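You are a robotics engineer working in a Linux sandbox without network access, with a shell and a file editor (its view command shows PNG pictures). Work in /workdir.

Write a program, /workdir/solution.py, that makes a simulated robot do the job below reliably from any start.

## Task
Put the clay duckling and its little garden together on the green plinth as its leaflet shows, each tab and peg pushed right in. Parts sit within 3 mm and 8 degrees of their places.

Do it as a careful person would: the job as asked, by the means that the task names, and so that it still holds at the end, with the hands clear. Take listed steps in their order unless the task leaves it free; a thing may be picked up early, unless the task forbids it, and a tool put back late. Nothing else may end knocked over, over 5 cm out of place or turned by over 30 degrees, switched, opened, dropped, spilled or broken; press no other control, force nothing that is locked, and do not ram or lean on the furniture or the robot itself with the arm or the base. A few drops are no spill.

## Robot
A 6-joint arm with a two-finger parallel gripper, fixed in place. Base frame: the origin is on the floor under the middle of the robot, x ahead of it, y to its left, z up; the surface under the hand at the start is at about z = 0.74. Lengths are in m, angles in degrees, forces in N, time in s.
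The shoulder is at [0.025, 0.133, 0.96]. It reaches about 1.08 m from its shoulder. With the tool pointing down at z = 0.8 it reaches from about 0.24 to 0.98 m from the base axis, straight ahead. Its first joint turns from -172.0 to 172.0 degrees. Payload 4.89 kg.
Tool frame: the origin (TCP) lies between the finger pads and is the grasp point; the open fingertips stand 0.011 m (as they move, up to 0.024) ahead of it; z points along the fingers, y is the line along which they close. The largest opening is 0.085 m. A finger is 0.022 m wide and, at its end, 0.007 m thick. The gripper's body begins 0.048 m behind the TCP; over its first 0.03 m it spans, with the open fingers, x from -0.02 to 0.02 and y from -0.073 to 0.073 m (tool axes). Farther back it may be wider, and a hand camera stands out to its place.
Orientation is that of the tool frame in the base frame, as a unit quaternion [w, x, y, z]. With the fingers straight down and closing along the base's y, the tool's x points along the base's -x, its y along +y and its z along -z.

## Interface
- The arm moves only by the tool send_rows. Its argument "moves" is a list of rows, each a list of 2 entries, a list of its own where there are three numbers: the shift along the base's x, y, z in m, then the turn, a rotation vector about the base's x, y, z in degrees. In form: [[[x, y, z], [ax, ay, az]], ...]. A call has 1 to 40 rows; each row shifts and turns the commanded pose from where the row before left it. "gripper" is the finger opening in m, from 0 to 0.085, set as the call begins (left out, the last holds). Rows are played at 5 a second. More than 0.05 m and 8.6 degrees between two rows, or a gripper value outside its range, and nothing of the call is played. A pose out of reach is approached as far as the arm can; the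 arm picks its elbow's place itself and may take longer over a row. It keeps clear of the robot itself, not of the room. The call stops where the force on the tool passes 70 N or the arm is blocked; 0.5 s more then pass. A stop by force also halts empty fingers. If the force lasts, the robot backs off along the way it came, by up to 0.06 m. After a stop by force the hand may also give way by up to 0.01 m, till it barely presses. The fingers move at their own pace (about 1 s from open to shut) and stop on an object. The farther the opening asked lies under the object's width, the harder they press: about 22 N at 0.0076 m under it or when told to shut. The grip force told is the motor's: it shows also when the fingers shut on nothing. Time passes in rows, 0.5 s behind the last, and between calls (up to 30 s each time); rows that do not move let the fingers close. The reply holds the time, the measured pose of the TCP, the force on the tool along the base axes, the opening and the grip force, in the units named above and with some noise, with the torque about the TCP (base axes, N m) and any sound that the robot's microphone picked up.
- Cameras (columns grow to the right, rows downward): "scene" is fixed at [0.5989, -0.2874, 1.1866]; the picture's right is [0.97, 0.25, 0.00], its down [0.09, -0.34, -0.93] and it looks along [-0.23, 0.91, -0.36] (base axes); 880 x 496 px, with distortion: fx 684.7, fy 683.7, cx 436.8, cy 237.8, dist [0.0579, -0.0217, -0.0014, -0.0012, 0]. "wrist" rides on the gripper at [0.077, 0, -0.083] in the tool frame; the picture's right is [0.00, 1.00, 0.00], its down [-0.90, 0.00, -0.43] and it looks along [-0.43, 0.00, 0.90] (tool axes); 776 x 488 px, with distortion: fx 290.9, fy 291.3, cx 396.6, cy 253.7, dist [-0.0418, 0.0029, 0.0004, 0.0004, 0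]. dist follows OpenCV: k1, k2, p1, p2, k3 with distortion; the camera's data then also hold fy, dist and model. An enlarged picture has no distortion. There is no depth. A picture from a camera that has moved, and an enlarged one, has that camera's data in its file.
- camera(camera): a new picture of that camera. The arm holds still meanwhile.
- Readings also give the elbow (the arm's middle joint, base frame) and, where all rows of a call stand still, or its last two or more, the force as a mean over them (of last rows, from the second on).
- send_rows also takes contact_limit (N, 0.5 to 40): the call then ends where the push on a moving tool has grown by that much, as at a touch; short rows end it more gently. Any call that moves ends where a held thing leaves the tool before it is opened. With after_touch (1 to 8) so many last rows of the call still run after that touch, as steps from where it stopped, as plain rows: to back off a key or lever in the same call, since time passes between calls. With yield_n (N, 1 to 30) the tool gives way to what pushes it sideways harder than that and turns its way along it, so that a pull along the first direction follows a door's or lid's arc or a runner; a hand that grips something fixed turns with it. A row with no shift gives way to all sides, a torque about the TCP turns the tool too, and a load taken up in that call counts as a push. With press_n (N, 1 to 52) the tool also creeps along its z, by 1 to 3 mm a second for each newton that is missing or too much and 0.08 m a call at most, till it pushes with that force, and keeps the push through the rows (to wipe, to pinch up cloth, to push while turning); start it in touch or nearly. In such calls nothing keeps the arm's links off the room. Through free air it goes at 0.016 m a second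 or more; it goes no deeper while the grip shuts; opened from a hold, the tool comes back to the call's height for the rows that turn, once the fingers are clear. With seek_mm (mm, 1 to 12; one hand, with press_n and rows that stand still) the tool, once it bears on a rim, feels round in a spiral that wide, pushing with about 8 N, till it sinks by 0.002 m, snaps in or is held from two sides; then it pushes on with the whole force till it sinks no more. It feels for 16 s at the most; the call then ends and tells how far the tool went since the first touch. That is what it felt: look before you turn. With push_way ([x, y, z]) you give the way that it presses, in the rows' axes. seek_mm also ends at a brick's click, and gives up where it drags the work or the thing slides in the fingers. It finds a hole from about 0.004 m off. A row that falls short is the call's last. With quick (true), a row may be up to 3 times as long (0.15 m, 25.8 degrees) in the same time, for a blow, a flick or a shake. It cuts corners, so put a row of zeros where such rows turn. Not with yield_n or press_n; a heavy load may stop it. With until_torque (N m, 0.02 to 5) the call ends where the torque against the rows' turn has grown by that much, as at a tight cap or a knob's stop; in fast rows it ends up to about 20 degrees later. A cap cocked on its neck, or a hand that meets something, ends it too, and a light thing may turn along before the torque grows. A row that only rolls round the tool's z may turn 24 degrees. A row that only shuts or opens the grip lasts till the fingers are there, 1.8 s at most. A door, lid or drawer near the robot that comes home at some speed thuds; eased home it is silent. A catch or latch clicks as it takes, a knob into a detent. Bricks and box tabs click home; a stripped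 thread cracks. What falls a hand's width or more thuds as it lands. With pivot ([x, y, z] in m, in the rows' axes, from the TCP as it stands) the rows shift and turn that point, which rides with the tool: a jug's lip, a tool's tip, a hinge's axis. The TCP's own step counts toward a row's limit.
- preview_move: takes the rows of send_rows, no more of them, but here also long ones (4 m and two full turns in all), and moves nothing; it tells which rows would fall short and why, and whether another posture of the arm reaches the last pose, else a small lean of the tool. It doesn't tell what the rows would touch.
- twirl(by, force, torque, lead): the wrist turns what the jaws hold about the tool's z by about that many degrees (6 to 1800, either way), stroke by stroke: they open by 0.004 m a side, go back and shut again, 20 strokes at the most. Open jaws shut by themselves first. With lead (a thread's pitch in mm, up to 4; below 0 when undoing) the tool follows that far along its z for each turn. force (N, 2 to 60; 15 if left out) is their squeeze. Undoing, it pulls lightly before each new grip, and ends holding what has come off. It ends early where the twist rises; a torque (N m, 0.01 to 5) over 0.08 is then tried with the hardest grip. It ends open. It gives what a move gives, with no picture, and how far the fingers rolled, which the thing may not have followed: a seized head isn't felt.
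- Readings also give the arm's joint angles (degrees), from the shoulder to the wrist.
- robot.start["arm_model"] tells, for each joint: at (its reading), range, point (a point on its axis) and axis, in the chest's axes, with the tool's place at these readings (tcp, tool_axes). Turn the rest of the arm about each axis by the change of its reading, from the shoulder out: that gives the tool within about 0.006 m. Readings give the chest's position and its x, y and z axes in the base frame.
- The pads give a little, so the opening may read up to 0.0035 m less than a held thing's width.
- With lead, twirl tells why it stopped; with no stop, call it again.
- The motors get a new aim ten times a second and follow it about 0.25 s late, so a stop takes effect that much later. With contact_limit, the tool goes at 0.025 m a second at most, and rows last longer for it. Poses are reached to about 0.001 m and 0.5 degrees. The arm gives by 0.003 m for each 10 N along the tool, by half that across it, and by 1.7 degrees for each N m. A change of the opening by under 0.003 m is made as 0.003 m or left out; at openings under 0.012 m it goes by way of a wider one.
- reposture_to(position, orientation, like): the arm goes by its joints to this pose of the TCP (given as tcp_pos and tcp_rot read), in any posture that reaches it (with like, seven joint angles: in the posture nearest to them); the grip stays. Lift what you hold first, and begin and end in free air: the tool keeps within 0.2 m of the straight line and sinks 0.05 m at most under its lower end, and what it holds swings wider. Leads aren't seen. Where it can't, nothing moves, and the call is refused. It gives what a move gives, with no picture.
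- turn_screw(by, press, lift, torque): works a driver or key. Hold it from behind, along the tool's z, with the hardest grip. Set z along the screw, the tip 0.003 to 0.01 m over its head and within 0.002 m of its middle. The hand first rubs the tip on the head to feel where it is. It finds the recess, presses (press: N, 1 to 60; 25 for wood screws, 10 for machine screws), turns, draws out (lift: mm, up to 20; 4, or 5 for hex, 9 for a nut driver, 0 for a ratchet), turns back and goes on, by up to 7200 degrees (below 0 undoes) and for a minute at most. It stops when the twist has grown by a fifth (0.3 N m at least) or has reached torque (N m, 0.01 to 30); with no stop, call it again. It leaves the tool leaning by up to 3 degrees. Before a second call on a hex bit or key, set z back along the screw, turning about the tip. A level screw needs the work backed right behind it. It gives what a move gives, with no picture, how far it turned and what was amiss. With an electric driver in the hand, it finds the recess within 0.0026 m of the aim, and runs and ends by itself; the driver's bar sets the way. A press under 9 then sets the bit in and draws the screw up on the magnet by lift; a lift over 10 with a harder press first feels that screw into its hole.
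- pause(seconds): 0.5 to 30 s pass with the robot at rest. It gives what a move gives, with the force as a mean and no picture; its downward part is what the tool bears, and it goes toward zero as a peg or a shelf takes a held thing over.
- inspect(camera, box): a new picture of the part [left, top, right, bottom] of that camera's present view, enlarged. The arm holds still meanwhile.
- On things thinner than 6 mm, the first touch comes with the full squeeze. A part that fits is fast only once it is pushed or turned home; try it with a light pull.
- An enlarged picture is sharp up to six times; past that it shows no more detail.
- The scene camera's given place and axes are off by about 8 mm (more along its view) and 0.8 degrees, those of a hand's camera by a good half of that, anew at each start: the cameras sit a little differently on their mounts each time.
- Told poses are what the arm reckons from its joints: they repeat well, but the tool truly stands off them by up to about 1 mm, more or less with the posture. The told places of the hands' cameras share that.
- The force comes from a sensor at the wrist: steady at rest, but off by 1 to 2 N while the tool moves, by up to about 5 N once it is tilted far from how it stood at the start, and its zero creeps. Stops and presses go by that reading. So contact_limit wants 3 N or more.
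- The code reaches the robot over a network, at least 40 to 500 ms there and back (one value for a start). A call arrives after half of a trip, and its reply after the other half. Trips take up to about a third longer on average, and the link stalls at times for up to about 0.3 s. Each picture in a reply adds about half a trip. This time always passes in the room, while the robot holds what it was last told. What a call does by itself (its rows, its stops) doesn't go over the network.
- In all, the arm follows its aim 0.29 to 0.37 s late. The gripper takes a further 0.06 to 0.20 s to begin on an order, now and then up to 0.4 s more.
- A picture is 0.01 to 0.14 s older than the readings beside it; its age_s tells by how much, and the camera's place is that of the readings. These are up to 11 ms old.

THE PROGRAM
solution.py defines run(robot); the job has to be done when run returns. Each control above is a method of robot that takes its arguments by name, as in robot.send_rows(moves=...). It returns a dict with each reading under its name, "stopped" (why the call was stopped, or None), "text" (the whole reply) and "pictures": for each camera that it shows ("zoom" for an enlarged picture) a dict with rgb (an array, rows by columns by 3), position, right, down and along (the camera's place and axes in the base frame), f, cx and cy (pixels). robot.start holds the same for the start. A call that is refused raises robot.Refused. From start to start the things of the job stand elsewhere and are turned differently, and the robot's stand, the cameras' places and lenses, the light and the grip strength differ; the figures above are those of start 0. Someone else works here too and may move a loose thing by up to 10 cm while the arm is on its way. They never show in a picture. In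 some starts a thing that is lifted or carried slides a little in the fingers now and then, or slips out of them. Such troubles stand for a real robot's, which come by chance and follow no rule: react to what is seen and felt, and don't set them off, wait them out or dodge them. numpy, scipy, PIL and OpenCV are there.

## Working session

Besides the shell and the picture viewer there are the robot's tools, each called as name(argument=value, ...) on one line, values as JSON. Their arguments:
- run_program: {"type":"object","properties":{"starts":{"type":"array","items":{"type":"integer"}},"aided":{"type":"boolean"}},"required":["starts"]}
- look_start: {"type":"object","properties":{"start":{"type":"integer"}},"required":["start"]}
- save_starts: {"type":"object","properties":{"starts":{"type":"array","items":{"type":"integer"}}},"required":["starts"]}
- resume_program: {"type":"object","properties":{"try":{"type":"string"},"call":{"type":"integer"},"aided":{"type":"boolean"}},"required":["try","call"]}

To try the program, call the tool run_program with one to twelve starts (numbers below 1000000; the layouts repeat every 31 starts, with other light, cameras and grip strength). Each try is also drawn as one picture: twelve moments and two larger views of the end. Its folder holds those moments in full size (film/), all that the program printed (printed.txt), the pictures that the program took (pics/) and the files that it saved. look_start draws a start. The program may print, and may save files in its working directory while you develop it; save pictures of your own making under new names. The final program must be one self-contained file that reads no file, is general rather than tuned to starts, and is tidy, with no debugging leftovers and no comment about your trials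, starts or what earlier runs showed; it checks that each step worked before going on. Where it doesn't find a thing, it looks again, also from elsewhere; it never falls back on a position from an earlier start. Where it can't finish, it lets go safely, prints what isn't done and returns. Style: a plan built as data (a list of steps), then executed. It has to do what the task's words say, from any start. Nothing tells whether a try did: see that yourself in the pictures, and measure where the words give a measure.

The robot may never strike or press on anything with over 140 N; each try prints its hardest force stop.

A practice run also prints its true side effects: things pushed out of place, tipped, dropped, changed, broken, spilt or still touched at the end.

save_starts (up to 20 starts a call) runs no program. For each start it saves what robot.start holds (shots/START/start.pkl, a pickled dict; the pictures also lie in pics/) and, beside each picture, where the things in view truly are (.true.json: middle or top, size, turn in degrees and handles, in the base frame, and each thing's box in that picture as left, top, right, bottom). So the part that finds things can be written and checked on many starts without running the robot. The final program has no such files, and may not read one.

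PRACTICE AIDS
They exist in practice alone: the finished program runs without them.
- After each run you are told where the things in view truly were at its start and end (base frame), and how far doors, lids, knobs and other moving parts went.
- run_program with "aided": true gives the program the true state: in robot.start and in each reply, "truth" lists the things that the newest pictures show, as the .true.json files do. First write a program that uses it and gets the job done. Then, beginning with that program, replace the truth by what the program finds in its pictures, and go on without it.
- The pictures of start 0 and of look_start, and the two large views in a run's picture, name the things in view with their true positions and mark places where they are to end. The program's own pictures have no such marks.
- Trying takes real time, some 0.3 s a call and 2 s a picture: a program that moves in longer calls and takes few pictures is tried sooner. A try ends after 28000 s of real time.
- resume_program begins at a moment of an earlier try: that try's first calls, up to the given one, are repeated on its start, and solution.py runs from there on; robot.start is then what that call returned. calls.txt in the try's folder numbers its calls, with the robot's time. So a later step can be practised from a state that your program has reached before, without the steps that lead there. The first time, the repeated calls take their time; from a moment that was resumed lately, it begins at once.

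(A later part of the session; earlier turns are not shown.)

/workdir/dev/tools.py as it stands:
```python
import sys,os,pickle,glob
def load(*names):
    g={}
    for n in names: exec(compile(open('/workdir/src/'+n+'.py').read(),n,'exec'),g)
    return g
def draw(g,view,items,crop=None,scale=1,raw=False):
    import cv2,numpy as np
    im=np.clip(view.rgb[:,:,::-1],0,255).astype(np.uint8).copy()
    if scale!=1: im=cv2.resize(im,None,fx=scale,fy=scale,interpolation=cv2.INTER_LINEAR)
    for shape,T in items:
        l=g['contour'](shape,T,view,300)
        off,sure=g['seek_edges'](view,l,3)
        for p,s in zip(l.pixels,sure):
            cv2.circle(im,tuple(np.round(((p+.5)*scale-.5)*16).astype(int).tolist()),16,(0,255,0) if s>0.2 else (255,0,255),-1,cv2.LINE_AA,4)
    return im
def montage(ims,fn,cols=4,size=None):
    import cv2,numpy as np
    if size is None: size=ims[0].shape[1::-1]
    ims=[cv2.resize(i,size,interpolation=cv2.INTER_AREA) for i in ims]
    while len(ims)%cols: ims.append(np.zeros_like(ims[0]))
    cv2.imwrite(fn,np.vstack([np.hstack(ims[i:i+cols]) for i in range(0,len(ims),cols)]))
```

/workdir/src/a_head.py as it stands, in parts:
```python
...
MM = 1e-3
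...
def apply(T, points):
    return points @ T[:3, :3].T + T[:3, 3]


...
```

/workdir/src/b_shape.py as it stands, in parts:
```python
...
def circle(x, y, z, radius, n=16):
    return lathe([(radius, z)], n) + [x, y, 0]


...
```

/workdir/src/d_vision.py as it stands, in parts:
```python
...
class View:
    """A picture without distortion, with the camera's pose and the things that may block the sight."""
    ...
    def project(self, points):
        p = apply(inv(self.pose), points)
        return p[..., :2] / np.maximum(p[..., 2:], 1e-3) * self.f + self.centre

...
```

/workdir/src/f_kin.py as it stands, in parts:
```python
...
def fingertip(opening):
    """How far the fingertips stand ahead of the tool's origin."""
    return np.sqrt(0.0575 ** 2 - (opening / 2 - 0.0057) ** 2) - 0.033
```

```bash
cd /workdir; cat > /tmp/s.py <<'E'
import sys; sys.path.insert(0,'/workdir/dev')
from tools import *
g=load('a_head','b0_paint','b_shape','d_vision','f_kin'); exec(open('/workdir/dev/params.py').read(),g); globals().update(g)
O=pickle.load(open('runs/008_start0/out.pkl','rb'))
print([o['tag'] for o in O])
def boxes(w):
    t=fingertip(w)*1e3; h=w*500
    return [((-11,h,t-38),(11,h+7.5,t)),((-13.5,h+1,t-52),(13.5,h+16,t-20)),((-20,0,-80),(20,max(h+30,62),t-46)),((-38,0,-142),(38,45,-66))]
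ims=[]
for o in O:
    if o['tag'] in('front','side','side2'):
        v=View(o['pic']); im=np.clip(v.rgb[:,:,::-1]*2.2,0,255).astype(np.uint8).copy(); T=o['T']
        ax=Y if o['tag']=='front' else X
        for k in range(-240,41,20):
            for j in range(-100,121,20):
                u=v.project(apply(T,(Z*k+ax*j)*MM)); cv2.circle(im,tuple(np.round(u).astype(int).tolist()),2,(0,0,255) if k==0 or j==0 else (0,255,0),-1)
        ims.append(im[:,140:740])
montage(ims,'/tmp/a.png',3)
montage([o['pic']['rgb'][:,:,::-1] for o in O if o['tag'] in('held','hover','done')]+[O[5]['pic']['rgb'][:,:,::-1]],'/tmp/b.png',3,(600,360))
E
python3 /tmp/s.py
```

```text
['front', 'wrist', 'front', 'wrist', 'front', 'wrist', 'front', 'wrist', 'side', 'side2', 'plinth', 'held', 'held', 'hover', 'hover', 'done']
```

View /tmp/a.png

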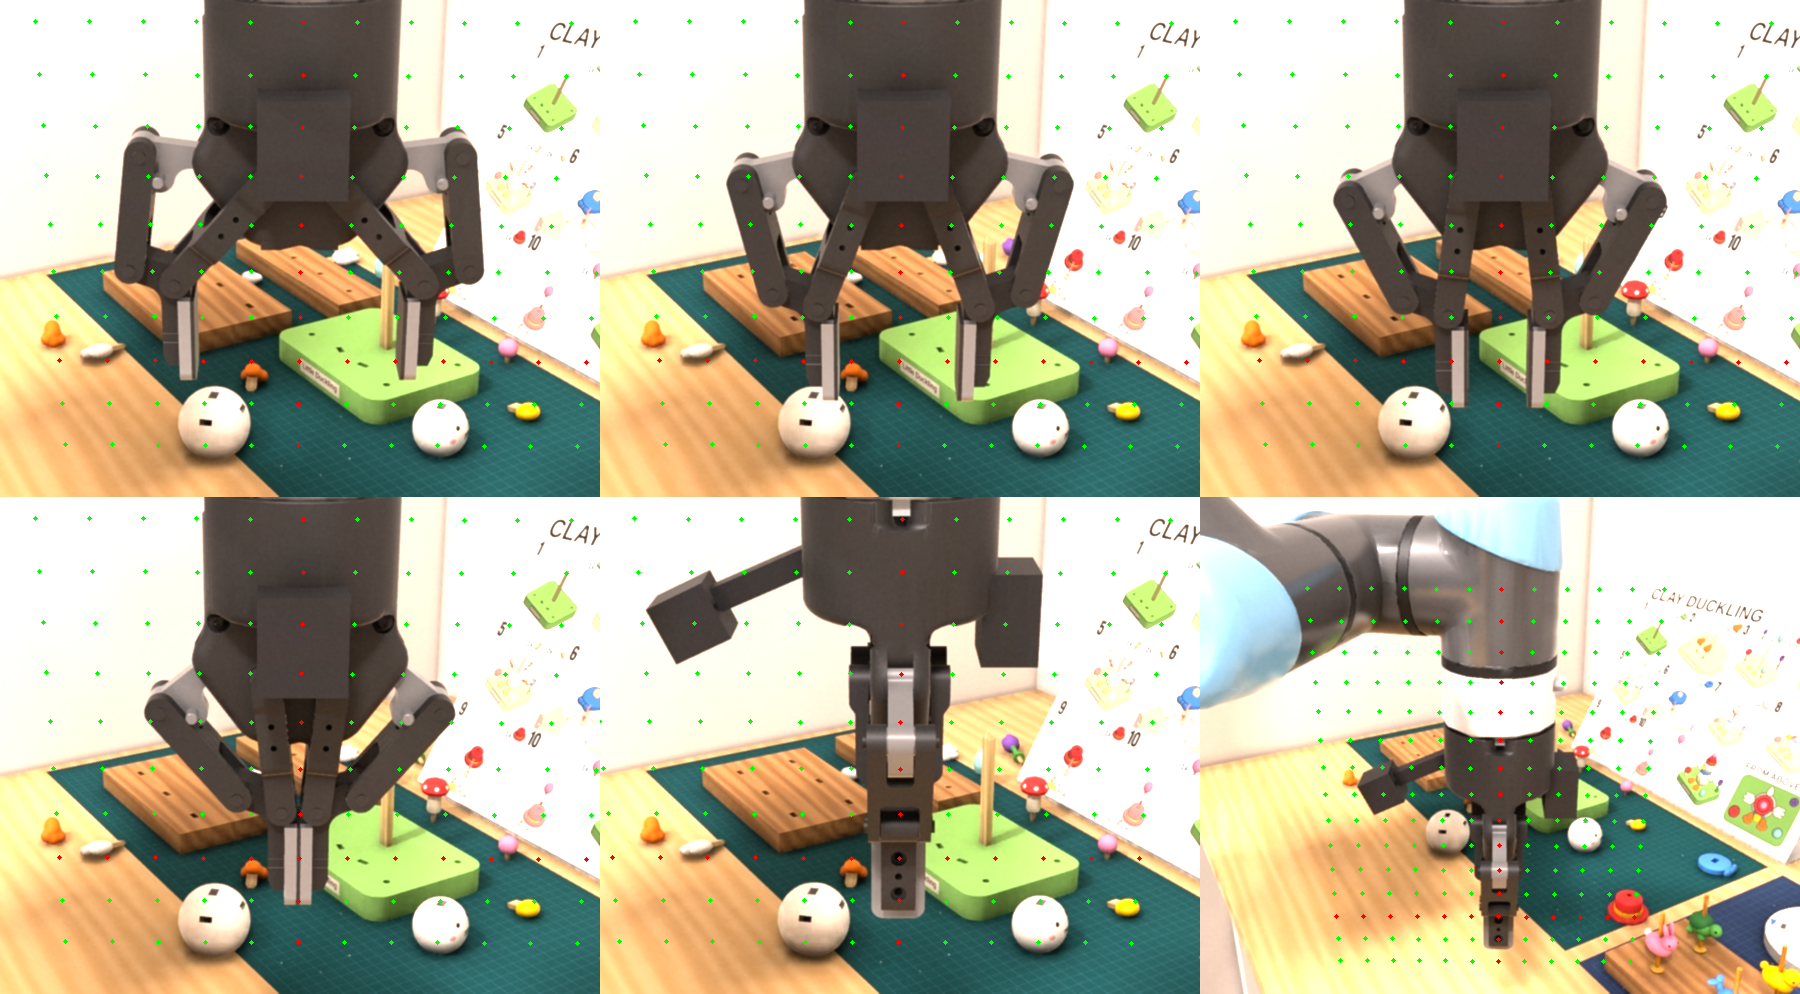

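View /tmp/b.png

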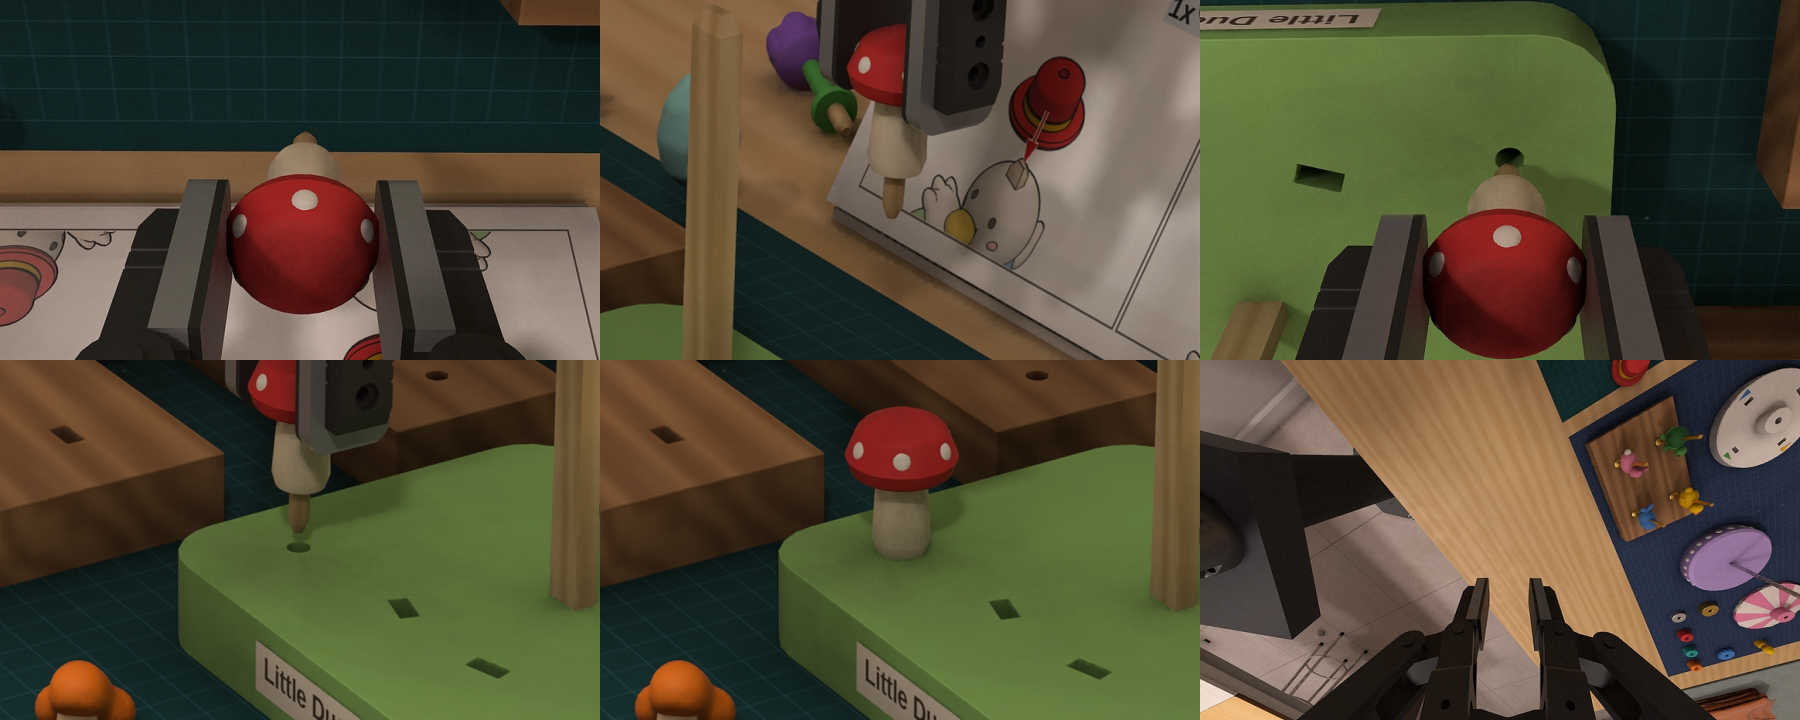

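```bash
cd /workdir && ls -la . src dev runs shots && wc -l src/*.py dev/*.py
```

```text
.:
total 48
drwxr-xr-x  8 agent agent 4096 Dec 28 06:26 .
drwxr-xr-x 22 root  root  4096 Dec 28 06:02 ..
drwxr-xr-x  2 agent agent 4096 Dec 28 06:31 dev
drwxr-xr-x  2 agent agent 4096 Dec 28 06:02 pics
drwxr-xr-x  9 agent agent 4096 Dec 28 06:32 runs
drwxr-xr-x 18 agent agent 4096 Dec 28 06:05 shots
-rw-r--r--  1 agent agent 9859 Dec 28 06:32 solution.py
drwxr-xr-x  2 agent agent 4096 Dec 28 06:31 src
drwxr-xr-x  3 agent agent 4096 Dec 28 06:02 start0

dev:
total 92
drwxr-xr-x 2 agent agent 4096 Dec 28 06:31 .
drwxr-xr-x 8 agent agent 4096 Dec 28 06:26 ..
-rw-r--r-- 1 agent agent 1424 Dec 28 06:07 base0.py
-rw-r--r-- 1 agent agent 2655 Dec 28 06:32 exp_base.py
-rw-r--r-- 1 agent agent  457 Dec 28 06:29 fit_beak.pkl
-rw-r--r-- 1 agent agent  369 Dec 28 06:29 fit_bobble.pkl
-rw-r--r-- 1 agent agent  425 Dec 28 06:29 fit_body.pkl
-rw-r--r-- 1 agent agent  449 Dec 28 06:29 fit_collar.pkl
-rw-r--r-- 1 agent agent  433 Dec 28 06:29 fit_egg.pkl
-rw-r--r-- 1 agent agent  690 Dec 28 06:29 fit_foot.pkl
-rw-r--r-- 1 agent agent  433 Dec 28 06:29 fit_hat.pkl
-rw-r--r-- 1 agent agent  409 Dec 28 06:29 fit_head.pkl
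-rw-r--r-- 1 agent agent  457 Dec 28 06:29 fit_tail.pkl
-rw-r--r-- 1 agent agent  457 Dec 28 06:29 fit_toadstool.pkl
-rw-r--r-- 1 agent agent  473 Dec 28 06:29 fit_tulip.pkl
-rw-r--r-- 1 agent agent  626 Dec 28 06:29 fit_wing.pkl
-rw-r--r-- 1 agent agent 3465 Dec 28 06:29 fitparts.py
-rw-r--r-- 1 agent agent 1764 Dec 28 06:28 fitplinth.py
-rw-r--r-- 1 agent agent 2190 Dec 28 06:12 kin0.py
-rw-r--r-- 1 agent agent  278 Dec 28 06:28 mount0.pkl
-rw-r--r-- 1 agent agent 6037 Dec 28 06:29 params.py
-rw-r--r-- 1 agent agent 1018 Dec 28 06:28 tools.py

runs:
total 36
drwxr-xr-x 9 agent agent 4096 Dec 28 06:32 .
drwxr-xr-x 8 agent agent 4096 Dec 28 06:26 ..
drwxr-xr-x 3 agent agent 4096 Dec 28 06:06 002_start1
drwxr-xr-x 4 agent agent 4096 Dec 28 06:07 003_start0
drwxr-xr-x 4 agent agent 4096 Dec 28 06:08 004_start0
drwxr-xr-x 4 agent agent 4096 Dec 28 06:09 005_start0
drwxr-xr-x 4 agent agent 4096 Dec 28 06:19 006_start0
drwxr-xr-x 4 agent agent 4096 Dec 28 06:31 007_start0
drwxr-xr-x 4 agent agent 4096 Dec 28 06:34 008_start0

shots:
total 72
drwxr-xr-x 18 agent agent 4096 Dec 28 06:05 .
drwxr-xr-x  8 agent agent 4096 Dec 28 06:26 ..
drwxr-xr-x  3 agent agent 4096 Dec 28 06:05 0
drwxr-xr-x  3 agent agent 4096 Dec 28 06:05 1
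drwxr-xr-x  3 agent agent 4096 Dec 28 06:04 10
drwxr-xr-x  3 agent agent 4096 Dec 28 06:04 11
drwxr-xr-x  3 agent agent 4096 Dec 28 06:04 12
drwxr-xr-x  3 agent agent 4096 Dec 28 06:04 13
drwxr-xr-x  3 agent agent 4096 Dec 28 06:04 14
drwxr-xr-x  3 agent agent 4096 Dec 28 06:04 15
drwxr-xr-x  3 agent agent 4096 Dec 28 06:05 2
drwxr-xr-x  3 agent agent 4096 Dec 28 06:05 3
drwxr-xr-x  3 agent agent 4096 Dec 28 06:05 4
drwxr-xr-x  3 agent agent 4096 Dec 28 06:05 5
drwxr-xr-x  3 agent agent 4096 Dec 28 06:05 6
drwxr-xr-x  3 agent agent 4096 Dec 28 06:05 7
drwxr-xr-x  3 agent agent 4096 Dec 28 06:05 8
drwxr-xr-x  3 agent agent 4096 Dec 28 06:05 9

src:
total 40
drwxr-xr-x 2 agent agent 4096 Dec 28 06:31 .
drwxr-xr-x 8 agent agent 4096 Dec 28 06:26 ..
-rw-r--r-- 1 agent agent 2402 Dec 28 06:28 a_head.py
-rw-r--r-- 1 agent agent 1230 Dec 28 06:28 b0_paint.py
-rw-r--r-- 1 agent agent 6095 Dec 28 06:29 b_shape.py
-rw-r--r-- 1 agent agent 7101 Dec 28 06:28 d_vision.py
-rw-r--r-- 1 agent agent 4012 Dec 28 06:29 e_search.py
-rw-r--r-- 1 agent agent 2676 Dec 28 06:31 f_kin.py
   90 src/a_head.py
   27 src/b0_paint.py
  119 src/b_shape.py
  145 src/d_vision.py
   83 src/e_search.py
   51 src/f_kin.py
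   28 dev/base0.py
   34 dev/exp_base.py
   50 dev/fitparts.py
   27 dev/fitplinth.py
   49 dev/kin0.py
   89 dev/params.py
   21 dev/tools.py
  813 total
```

```bash
cd /workdir && cat src/a_head.py src/b0_paint.py src/b_shape.py
```

```text
"""Builds the clay duckling and its garden on the green plinth, in the order of the leaflet.

Every part is known by its shape.  Shapes are fitted to the edges in the pictures, on the table
and again in the hand; grips and arm paths are chosen against a model of all that stands around;
each part is then felt into its hole, pushed home and checked by sight.

Poses are 4 x 4 matrices in the base frame (m).  The kit's measures are written in mm.
"""
import itertools
from collections import namedtuple

import cv2
import numpy as np
from scipy.optimize import least_squares
from scipy.spatial import ConvexHull
from scipy.spatial.transform import Rotation

MM = 1e-3
X, Y, Z = np.eye(3)


# ---------------------------------------------------------------- geometry

def unit(v):
    v = np.asarray(v, float)
    return v / np.maximum(np.linalg.norm(v, axis=-1, keepdims=True), 1e-12)


def pose(rotation=None, at=(0, 0, 0)):
    T = np.eye(4)
    if rotation is not None:
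        T[:3, :3] = rotation
    T[:3, 3] = at
    return T


def shift(v):
    return pose(None, v)


def turn(axis, degrees, about=(0, 0, 0)):
    R = Rotation.from_rotvec(unit(axis) * np.radians(degrees)).as_matrix()
    return pose(R, np.asarray(about) - R @ about)


def inv(T):
    return pose(T[:3, :3].T, -T[:3, :3].T @ T[:3, 3])


def apply(T, points):
    return points @ T[:3, :3].T + T[:3, 3]


def rotvec(R):
    return Rotation.from_matrix(R[:3, :3]).as_rotvec()


def nudge(x):
    """The pose for six small numbers: a shift and a rotation vector."""
    return pose(Rotation.from_rotvec(x[3:]).as_matrix(), x[:3])


def angle(a, b):
    return np.degrees(np.arccos(np.clip(unit(a) @ unit(b), -1, 1)))


def turn_between(A, B):
    return np.degrees(np.linalg.norm(rotvec(A[:3, :3].T @ B[:3, :3])))


def heading(degrees):
    return np.array([np.cos(np.radians(degrees)), np.sin(np.radians(degrees)), 0])


def bearing(v):
    return np.degrees(np.arctan2(v[1], v[0]))


def align(a, b):
    """The least rotation that takes direction a to direction b."""
    axis = np.cross(unit(a), unit(b))
    if np.linalg.norm(axis) < 1e-9:
        axis = np.cross(a, X if abs(unit(a)[0]) < 0.9 else Y)
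    return turn(axis, angle(a, b))


def ball_points(n):
    k = np.arange(n) + 0.5
    z, a = 1 - 2 * k / n, np.pi * (1 + 5 ** 0.5) * k
    return np.c_[np.sqrt(1 - z * z) * np.cos(a), np.sqrt(1 - z * z) * np.sin(a), z]


# ---------------------------------------------------------------- colours

# (red - green, blue - green) as shares of the sum of the three, and how far they stray
PAINTS = {
    'white': ((0.040, -0.037), 0.028), 'wood': ((0.110, -0.115), 0.040), 'green': ((-0.080, -0.210), 0.045),
    'orange': ((0.330, -0.215), 0.065), 'red': ((0.510, -0.030), 0.085), 'yellow': ((0.150, -0.350), 0.065),
    'blue': ((-0.130, 0.140), 0.050), 'pink': ((0.210, 0.040), 0.045), 'mint': ((-0.070, -0.040), 0.035),
    'purple': ((0.170, 0.240), 0.075), 'leaf': ((-0.190, -0.330), 0.090), 'belly': ((0.090, -0.240), 0.050),
    'mat': ((-0.205, -0.015), 0.055), 'block': ((0.160, -0.125), 0.040), 'dark': ((0, 0), 10.0),
}
PAINT_NAMES = list(PAINTS)
PAINT_HUE = np.array([hue for hue, _ in PAINTS.values()])
PAINT_SPREAD = np.array([spread for _, spread in PAINTS.values()])
OUTLINE, CREASE, MARK = 0, 1, 2


def hue_of(rgb):
    total = rgb.sum(-1, keepdims=True) + 6
    return (rgb[..., [0, 2]] - rgb[..., 1:2]) / total


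def likeness(hue, paint):
    """How much the hues look like the paints (given by number), from 0 to 1."""
    off = ((hue - PAINT_HUE[paint]) ** 2).sum(-1) / PAINT_SPREAD[paint] ** 2
    return 1 / (1 + off * off / 4)


# ---------------------------------------------------------------- shapes

def lathe(profile, n=24):
    """Corners of a turned piece from its (radius, height) pairs."""
    a = np.arange(n) * 2 * np.pi / n
    return np.vstack([np.c_[r * np.cos(a), r * np.sin(a), np.full(n, z)] for r, z in profile])


def blob(centre, radii, n=160):
    return ball_points(n) * radii + centre


def prism(*levels):
    """Corners of a piece with a rectangular section from its (width, thickness, height) levels."""
    return np.array([[sx * w / 2, sy * t / 2, z] for w, t, z in levels
                     for sx, sy in ((1, 1), (-1, 1), (-1, -1), (1, -1))], float)


def circle(x, y, z, radius, n=16):
    return lathe([(radius, z)], n) + [x, y, 0]


def slot(width, thickness, n=4):
    corners = prism((width, thickness, 0))
    return np.vstack([np.linspace(a, b, n, endpoint=False) for a, b in zip(corners, np.roll(corners, -1, 0))])


def on_ball(outline, frame, centre, radius):
    """An outline, carried along the frame's z onto a ball: its points and their normals."""
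    p, d = apply(frame, outline) - centre, frame[:3, 2]
    along = p @ d
    p = p + np.outer(np.sqrt(radius ** 2 - (p * p).sum(1) + along ** 2) - along, d)
    return p + centre, unit(p)


class Shape:
    """Convex pieces (paint, corners) and marks on them (paint, outline, normals), given in mm."""

    def __init__(self, pieces, marks=()):
        self.corners, self.planes, self.balls, self.paints, self.skin, rows = [], [], [], [], [], []
        count = 0
        for paint, corners in pieces:
            corners = np.asarray(corners, float) * MM
            hull = ConvexHull(corners)
            normals = hull.equations[:, :3]
            faceted = len(corners) <= 12
            for k in range(3):
                a, b = hull.simplices[:, (k + 1) % 3], hull.simplices[:, (k + 2) % 3]
                other = hull.neighbors[:, k]
                keep = (other > np.arange(len(other))) & ((normals * normals[other]).sum(1) < 0.99999)
                n1, n2 = normals[keep], normals[other[keep]]
                rows.append(np.c_[a[keep] + count, b[keep] + count, n1, n2, unit(n1 + n2),
                                  np.tile([PAINT_NAMES.index(paint), CREASE if faceted else OUTLINE], (keep.sum(), 1))])
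            middle = (corners.min(0) + corners.max(0)) / 2
            self.corners.append(corners)
            self.planes.append(np.unique(hull.equations.round(7), axis=0))
            self.balls.append(np.r_[middle, np.linalg.norm(corners - middle, axis=1).max()])
            self.paints.append(paint)
            self.skin.append((corners[hull.simplices], normals))
            count += len(corners)
        self.points = np.vstack(self.corners)
        self.marks = [(paint, np.asarray(line) * MM, np.broadcast_to(normals, np.shape(line)))
                      for paint, line, normals in marks]
        for paint, line, normals in self.marks:
            a = np.arange(len(line))
            b = np.roll(a, -1)
            out = np.cross(line[b] - line[a], normals)
            out *= np.sign((out * (line - line.mean(0))).sum())
            rows.append(np.c_[a + count, b + count, normals, normals, unit(out),
                              np.tile([PAINT_NAMES.index(paint), MARK], (len(a), 1))])
            count += len(line)
        self.vertices = np.vstack([self.points] + [line for _, line, _ in self.marks])
        edges = np.vstack(rows)
        self.ends, self.paint, self.kind = edges[:, :2].astype(int), edges[:, 11].astype(int), edges[:, 12]
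        self.left, self.right, self.out = edges[:, 2:5], edges[:, 5:8], edges[:, 8:11]
        self.low, self.high = self.points.min(0), self.points.max(0)
        self.middle = (self.low + self.high) / 2
        self.radius = np.linalg.norm(self.points - self.middle, axis=1).max()

    def depth(self, points):
        """About how far the points lie outside the shape (negative inside)."""
        return np.min([(points @ p[:, :3].T + p[:, 3]).max(1) for p in self.planes], axis=0)

    def speckle(self, count):
        """Points spread over the surface, with their normals, paints and shares of the area."""
        triangles, normals = (np.concatenate([s[k] for s in self.skin]) for k in range(2))
        paints = np.concatenate([np.full(len(s[1]), PAINT_NAMES.index(p)) for s, p in zip(self.skin, self.paints)])
        areas = np.linalg.norm(np.cross(*(triangles[:, k] - triangles[:, 0] for k in (1, 2))), axis=1) / 2
        rng = np.random.default_rng(0)
        k = rng.choice(len(areas), 12 * count, p=areas / areas.sum())
        points = (triangles[k] * rng.dirichlet([1, 1, 1], len(k))[:, :, None]).sum(1)
        outside = self.depth(points) > -0.05 * MM
        points, k = points[outside], k[outside]
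        chosen, gap = [0], np.full(len(points), np.inf)
        while len(chosen) < count:
            gap = np.minimum(gap, np.linalg.norm(points - points[chosen[-1]], axis=1))
            chosen.append(gap.argmax())
        k = k[chosen]
        return points[chosen], normals[k], paints[k], np.full(count, areas.sum() * outside.mean() / count)

    def hides(self, eye, points):
        """Which of the points lie in or behind the shape, seen from the eye (all in its frame)."""
        rays = points - eye
        length = np.linalg.norm(rays, axis=1)
        rays = rays / length[:, None]
        hidden = np.zeros(len(points), bool)
        for planes, ball in zip(self.planes, self.balls):
            along = rays @ (ball[:3] - eye)
            miss = ((ball[:3] - eye) ** 2).sum() - along ** 2
            near = np.flatnonzero((miss < ball[3] ** 2) & (along - ball[3] < length) & ~hidden)
            if len(near):
                slope = rays[near] @ planes[:, :3].T
                t = -(planes[:, :3] @ eye + planes[:, 3] + 0.03 * MM) / np.where(abs(slope) < 1e-9, 1e-9, slope)
                enter = np.where(slope < -1e-9, t, 0).max(1)
                leave = np.where(slope < -1e-9, np.inf, t).min(1)
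                hidden[near] = (enter < leave) & (enter < length[near] - 0.6 * MM)
        return hidden
```

```bash
cd /workdir && cat src/d_vision.py src/e_search.py src/f_kin.py
```

```text
# ---------------------------------------------------------------- fitting shapes to pictures

class View:
    """A picture without distortion, with the camera's pose and the things that may block the sight."""

    def __init__(self, picture, mount=np.eye(4), gain=1.0, screens=()):
        axes = np.array([picture['right'], picture['down'], picture['along']]).T
        self.told = pose(Rotation.from_matrix(axes).as_matrix(), picture['position'])
        self.pose = self.told @ mount
        self.f, self.centre = picture['f'], np.array([picture['cx'], picture['cy']])
        self.rgb = cv2.GaussianBlur(picture['rgb'].astype(np.float32), (0, 0), 0.8) * np.float32(gain)
        self.size = np.array(self.rgb.shape[1::-1])
        self.screens = list(screens)

    @property
    def eye(self):
        return self.pose[:3, 3]

    def project(self, points):
        p = apply(inv(self.pose), points)
        return p[..., :2] / np.maximum(p[..., 2:], 1e-3) * self.f + self.centre

    def rays(self, pixels):
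        flat = (np.asarray(pixels, float) - self.centre) / self.f
        return unit(np.concatenate([flat, np.ones_like(flat[..., :1])], -1)) @ self.pose[:3, :3].T

    def on_level(self, pixels, z):
        rays = self.rays(pixels)
        return self.eye + rays * (z - self.eye[2]) / np.minimum(rays[..., 2:], -1e-3)

    def shows(self, pixels, border=2):
        return ((pixels >= border) & (pixels <= self.size - 1 - border)).all(-1)

    def colours(self, pixels):
        p = pixels.astype(np.float32)
        return cv2.remap(self.rgb, p[..., 0], p[..., 1], cv2.INTER_LINEAR, borderMode=cv2.BORDER_REPLICATE)

    def screened(self, points):
        hidden = np.zeros(len(points), bool)
        for shape, T in self.screens:
            back = inv(T)
            hidden |= shape.hides(apply(back, self.eye), apply(back, points))
        return hidden


Contour = namedtuple('Contour', 'edge share points pixels normals paint kind')


def contour(shape, T, view, count=160):
    """Evenly spread points on the edges of the shape that the view should show."""
    eye = apply(inv(T), view.eye)
    sight = eye - shape.vertices[shape.ends[:, 0]]
    left, right = (sight * shape.left).sum(1), (sight * shape.right).sum(1)
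    outline = (left > 0) != (right > 0)
    facing = np.minimum(left, right) > 0.25 * np.linalg.norm(sight, axis=1)
    edge = np.flatnonzero(outline | (facing & (shape.kind != OUTLINE)))
    kind = np.where(outline, OUTLINE, shape.kind)[edge]
    a, b = shape.vertices[shape.ends[edge].T]
    step = view.project(apply(T, b)) - view.project(apply(T, a))
    length = np.minimum(np.linalg.norm(step, axis=1), 900) * np.choose(kind.astype(int), [1, 0.5, 2.5]) + 1e-9
    reach = np.cumsum(length)
    at = (np.arange(count) + 0.5) / count * reach[-1]
    k = np.searchsorted(reach, at)
    share = 1 - (reach[k] - at) / length[k]
    points = a[k] + share[:, None] * (b - a)[k]
    world = apply(T, points)
    pixels = view.project(world)
    normals = unit(step[k][:, ::-1] * [1, -1])
    outward = view.project(apply(T, points + 0.1 * MM * shape.out[edge[k]])) - pixels
    normals *= np.where((normals * outward).sum(1) < 0, -1, 1)[:, None]
    keep = view.shows(pixels, 4)
    keep[keep] = ~(shape.hides(eye, points[keep]) | view.screened(world[keep]))
    return Contour(*(v[keep] for v in (edge[k], share, points, pixels, normals, shape.paint[edge[k]], kind[k])))


def seek_edges(view, line, reach):
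    """How far along its normal each contour point finds its edge (px), and how sure that is."""
    if not len(line.pixels):
        return np.zeros(0), np.zeros(0)
    reach = int(np.ceil(max(reach, 2)))
    steps = np.arange(-reach - 4, reach + 5)
    rgb = view.colours(line.pixels[:, None] + steps[None, :, None] * line.normals[:, None])
    hue, light = hue_of(rgb), np.log(rgb.sum(-1) + 30)
    like = likeness(hue, line.paint[:, None])
    inner, outer = like[:, :-6], like[:, 6:]
    rise = (light[:, 4:-2] - light[:, 2:-4])
    change = np.hypot(0.3 * rise, np.linalg.norm(hue[:, 4:-2] - hue[:, 2:-4], axis=-1))
    hole = (line.paint == PAINT_NAMES.index('dark'))[:, None]
    crease = (line.kind == CREASE)[:, None]
    fitting = np.where(hole, rise > 0, np.where(crease, 0.5 * inner * outer, inner * (1 - 0.6 * outer)))
    slope = np.linalg.norm(rgb[:, 4:-2] - rgb[:, 2:-4], axis=-1)
    peak = (slope[:, 1:-1] >= slope[:, :-2]) & (slope[:, 1:-1] >= slope[:, 2:])
    sure = (fitting * change ** 2 / (change ** 2 + 0.035 ** 2))[:, 1:-1] * peak
    best = (sure * np.exp(-0.7 * (steps[4:-4] / reach) ** 2)).argmax(1)
    rows = np.arange(len(best))
    before, at, after = (slope[rows, best + k] for k in range(3))
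    fine = np.clip(0.5 * (after - before) / np.maximum(2 * at - before - after, 1e-6), -0.5, 0.5)
    return steps[4:-4][best] + fine, sure[rows, best]


def pixel_size(view, point):
    return np.linalg.norm(view.eye - point) / view.f


def edge_equations(shape, T, view, reach, count):
    """Rows that tie a small motion of the shape, about its middle, to the edges found (m)."""
    line = contour(shape, T, view, count)
    middle = apply(T, shape.middle)
    offset, sure = seek_edges(view, line, reach / pixel_size(view, middle))
    world = apply(T, line.points)
    local = apply(inv(view.pose), world)
    across = np.c_[line.normals, -(line.normals * local[:, :2]).sum(1) / local[:, 2]] @ view.pose[:3, :3].T
    rows = np.c_[across, np.cross(world - middle, across)]
    return rows, offset * local[:, 2] / view.f, sure, line


Fit = namedtuple('Fit', 'pose score doubt')


def fit(shape, T, views, reaches=(3, 2, 1.2, 0.8, 0.5, 0.4), leeway=(20 * MM, 40), count=160, level=False):
    """Moves the shape onto the edges in the views, which are sought within the reaches (mm).

    The leeway (m, degrees) says how far the first pose is trusted; level keeps the shape's z upright.
    The score is the share of the edges found, the doubt the covariance of the result.
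    """
    start = T
    trust = np.repeat([1 / leeway[0], 1 / np.radians(leeway[1])], 3) ** 2
    if level:
        trust[3:5] = 1 / np.radians(0.02) ** 2
    for reach in reaches:
        found = [edge_equations(shape, T, view, reach * MM, count) for view in views]
        rows, gaps, sure = (np.concatenate([f[k] for f in found]) for k in range(3))
        middle = apply(T, shape.middle)
        astray = np.r_[middle - apply(start, shape.middle), rotvec(T[:3, :3] @ start[:3, :3].T)]
        x = np.zeros(6)
        for spread in np.array([0.8, 0.5, 0.35]) * reach * MM:
            weight = sure / (1 + ((gaps - rows @ x) / spread) ** 2) ** 2 / (spread ** 2 * count / 25)
            normal = (rows.T * weight) @ rows + np.diag(trust)
            x = np.linalg.solve(normal, (rows.T * weight) @ gaps - trust * astray)
        T = shift(middle) @ nudge(x) @ shift(-middle) @ T
    due = np.concatenate([np.where(f[3].kind == CREASE, 0.3, 1) for f in found])
    hits = np.minimum(sure / 0.3, 1) / (1 + ((gaps - rows @ x) / (0.4 * reaches[-1] * MM)) ** 2)
    return Fit(T, (hits * due).sum() / (due.sum() + 5), np.linalg.inv(normal))


# ---------------------------------------------------------------- finding a part's orientation

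class Patch:
    """The square of a view round a point, at a fixed scale, as maps of the paints."""
    SCALE, HALF = 0.4 * MM, 125

    def __init__(self, view, point):
        self.view = view
        self.zoom = pixel_size(view, point) / self.SCALE
        self.origin = view.project(point) - self.HALF / self.zoom
        grid = np.stack(np.meshgrid(*[np.arange(2 * self.HALF + 1.0)] * 2), -1) / self.zoom + self.origin
        rgb = view.colours(grid)
        self.seen = view.shows(grid)
        light = rgb.sum(-1) + 10
        around = cv2.morphologyEx(light, cv2.MORPH_CLOSE, np.ones((23, 23), np.uint8))
        self.dark = np.clip((0.78 - light / around) / 0.2, 0, 1)
        self.hue = hue_of(rgb)

    def map(self, paint):
        if paint == 'dark':
            return self.dark
        return np.where(self.seen, likeness(self.hue, PAINT_NAMES.index(paint)), 0.5).astype(np.float32)

    def place(self, points):
        return (self.view.project(points) - self.origin) * self.zoom

    def blot(self, paint):
        """The middle of the area of that paint that lies nearest to the middle of the patch."""
        mask = cv2.morphologyEx(((self.map(paint) > 0.5) & self.seen).astype(np.uint8), cv2.MORPH_OPEN, np.ones((7, 7)))
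        count, labels, stats, middles = cv2.connectedComponentsWithStats(mask)
        good = [k for k in range(1, count) if stats[k, 4] * self.SCALE ** 2 > 40 * MM ** 2]
        if not good:
            return None
        rows, columns = np.nonzero(np.isin(labels, good))
        nearest = np.hypot(rows - self.HALF, columns - self.HALF).argmin()
        return middles[labels[rows[nearest], columns[nearest]]]


def meet(eyes, rays, near):
    """The point nearest to all the rays, drawn slightly toward a first guess."""
    across = [np.eye(3) - np.outer(ray, ray) for ray in rays]
    return np.linalg.solve(sum(across) + 0.002 * np.eye(3), sum(a @ e for a, e in zip(across, eyes)) + 0.002 * near)


def search(part, views, near, rotations, tries=10):
    """Poses of the part round a point that explain the colours in the views, the best first."""
    points, normals, paints, areas = part.spots
    patches = [Patch(view, near) for view in views]
    blots = [(patch, patch.blot(part.paint)) for patch in patches]
    blots = [(patch, blot) for patch, blot in blots if blot is not None]
    if not blots:
        return []
    centre = meet([p.view.eye for p, _ in blots], [p.view.rays(b / p.zoom + p.origin) for p, b in blots], near)
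    main = paints == PAINT_NAMES.index(part.paint)
    core = points[main].mean(0)
    turned = np.einsum('nij,kj->nki', rotations, points - core).astype(np.float32)
    scores = np.zeros(len(rotations))
    for patch, blot in blots:
        sight = unit(patch.view.eye - centre)
        weight = np.maximum((sight @ rotations) @ normals.T, 0) * areas
        pixels = patch.place(turned + centre)
        mass = weight * main
        pixels += (blot - np.einsum('nk,nki->ni', mass, pixels) / mass.sum(1)[:, None])[:, None]
        column, row = np.clip(np.rint(pixels), 0, 2 * Patch.HALF).astype(int).transpose(2, 0, 1)
        own = patch.map(part.paint)
        for k in np.unique(paints):
            paint = PAINT_NAMES[k]
            value = 2 * patch.map(paint) - 1
            if paint != 'dark' and paint != part.paint:
                value = np.where(own > 0.5, 0, value * (0.4 if paint == 'wood' else 1))
            value = cv2.GaussianBlur(value.astype(np.float32), (0, 0), 2.5)
            mine = paints == k
            scores += (weight[:, mine] * (value[row[:, mine], column[:, mine]] + 0.6 * (paint == 'dark'))).sum(1)
    poses = []
    for k in np.argsort(-scores)[:600]:
        T = pose(rotations[k], centre - rotations[k] @ core)
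        if all(part.turn_between(T, other) > 22 for other in poses):
            poses.append(T)
            if len(poses) == tries:
                break
    return poses


# ---------------------------------------------------------------- the arm's reach

SHOULDER = np.array([0.06, 0, 0.96])
UPPER_ARM, FOREARM, SIDE_STEP, WRIST_STEP, HAND = 0.425, 0.392, 0.134, 0.1, 0.242
JOINT_RANGE = np.array([[-167, 167], [-92, 109], [10, 158], [-62, 268], [18, 162], [-171, 171]])
LENS = pose(np.array([[0, -0.9025, -0.4308], [1, 0, 0], [0, -0.4308, 0.9025]]), [0.077, 0, -0.083])


def joints_for(T):
    """The six joint angles (degrees) for tool poses, elbow up; not a number where out of reach."""
    R = T[..., :3, :3]
    w = T[..., :3, 3] - HAND * R[..., 2] - SHOULDER
    radius = np.maximum(np.hypot(w[..., 0], w[..., 1]), 0.2)
    pan = np.arctan2(w[..., 1], w[..., 0]) - np.arcsin(SIDE_STEP / radius)
    out = np.stack([np.cos(pan), np.sin(pan), 0 * pan], -1)
    pitch = np.arctan2(-(R[..., 2] * out).sum(-1), -R[..., 2, 2])
    swing = np.arccos(np.clip((R[..., 2] * np.cross(Z, out)).sum(-1), -1, 1))
    step = out * np.cos(pitch)[..., None] - Z * np.sin(pitch)[..., None]
    roll = np.arctan2((R[..., 1] * step).sum(-1), -(R[..., 0] * step).sum(-1))
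    w = w - WRIST_STEP * step
    far, high = (w * out).sum(-1), w[..., 2]
    bend = (far ** 2 + high ** 2 - UPPER_ARM ** 2 - FOREARM ** 2) / (2 * UPPER_ARM * FOREARM)
    elbow = np.arccos(np.where(abs(bend) < 1, bend, np.nan))
    lift = np.arctan2(far, high) - np.arctan2(FOREARM * np.sin(elbow), UPPER_ARM + FOREARM * bend)
    return np.degrees(np.stack([pan, lift, elbow, lift + elbow - pitch, swing, roll], -1))


def spare_range(q):
    """The least distance of any joint from the end of its range (degrees); negative if past it."""
    return np.nan_to_num(np.minimum(q - JOINT_RANGE[:, 0], JOINT_RANGE[:, 1] - q).min(-1), nan=-99)


def posture(q):
    """The tool's pose for the joint angles, and the arm as a chain of points from the elbow out."""
    pan, lift, elbow, wrist, swing, roll = np.radians(q)
    out = heading(q[0])
    side, pitch = np.cross(Z, out), lift + elbow - wrist
    step = out * np.cos(pitch) - Z * np.sin(pitch)
    z = side * np.cos(swing) - np.sin(swing) * (out * np.sin(pitch) + Z * np.cos(pitch))
    x = -step * np.cos(roll) - np.cross(z, step) * np.sin(roll)
    chain = np.cumsum([SHOULDER + UPPER_ARM * (out * np.sin(lift) + Z * np.cos(lift)),
                       FOREARM * (out * np.sin(lift + elbow) + Z * np.cos(lift + elbow)),
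                       SIDE_STEP * side, WRIST_STEP * step], axis=0)
    return pose(np.c_[x, np.cross(z, x), z], chain[-1] + HAND * z), chain


def fingertip(opening):
    """How far the fingertips stand ahead of the tool's origin."""
    return np.sqrt(0.0575 ** 2 - (opening / 2 - 0.0057) ** 2) - 0.033
```

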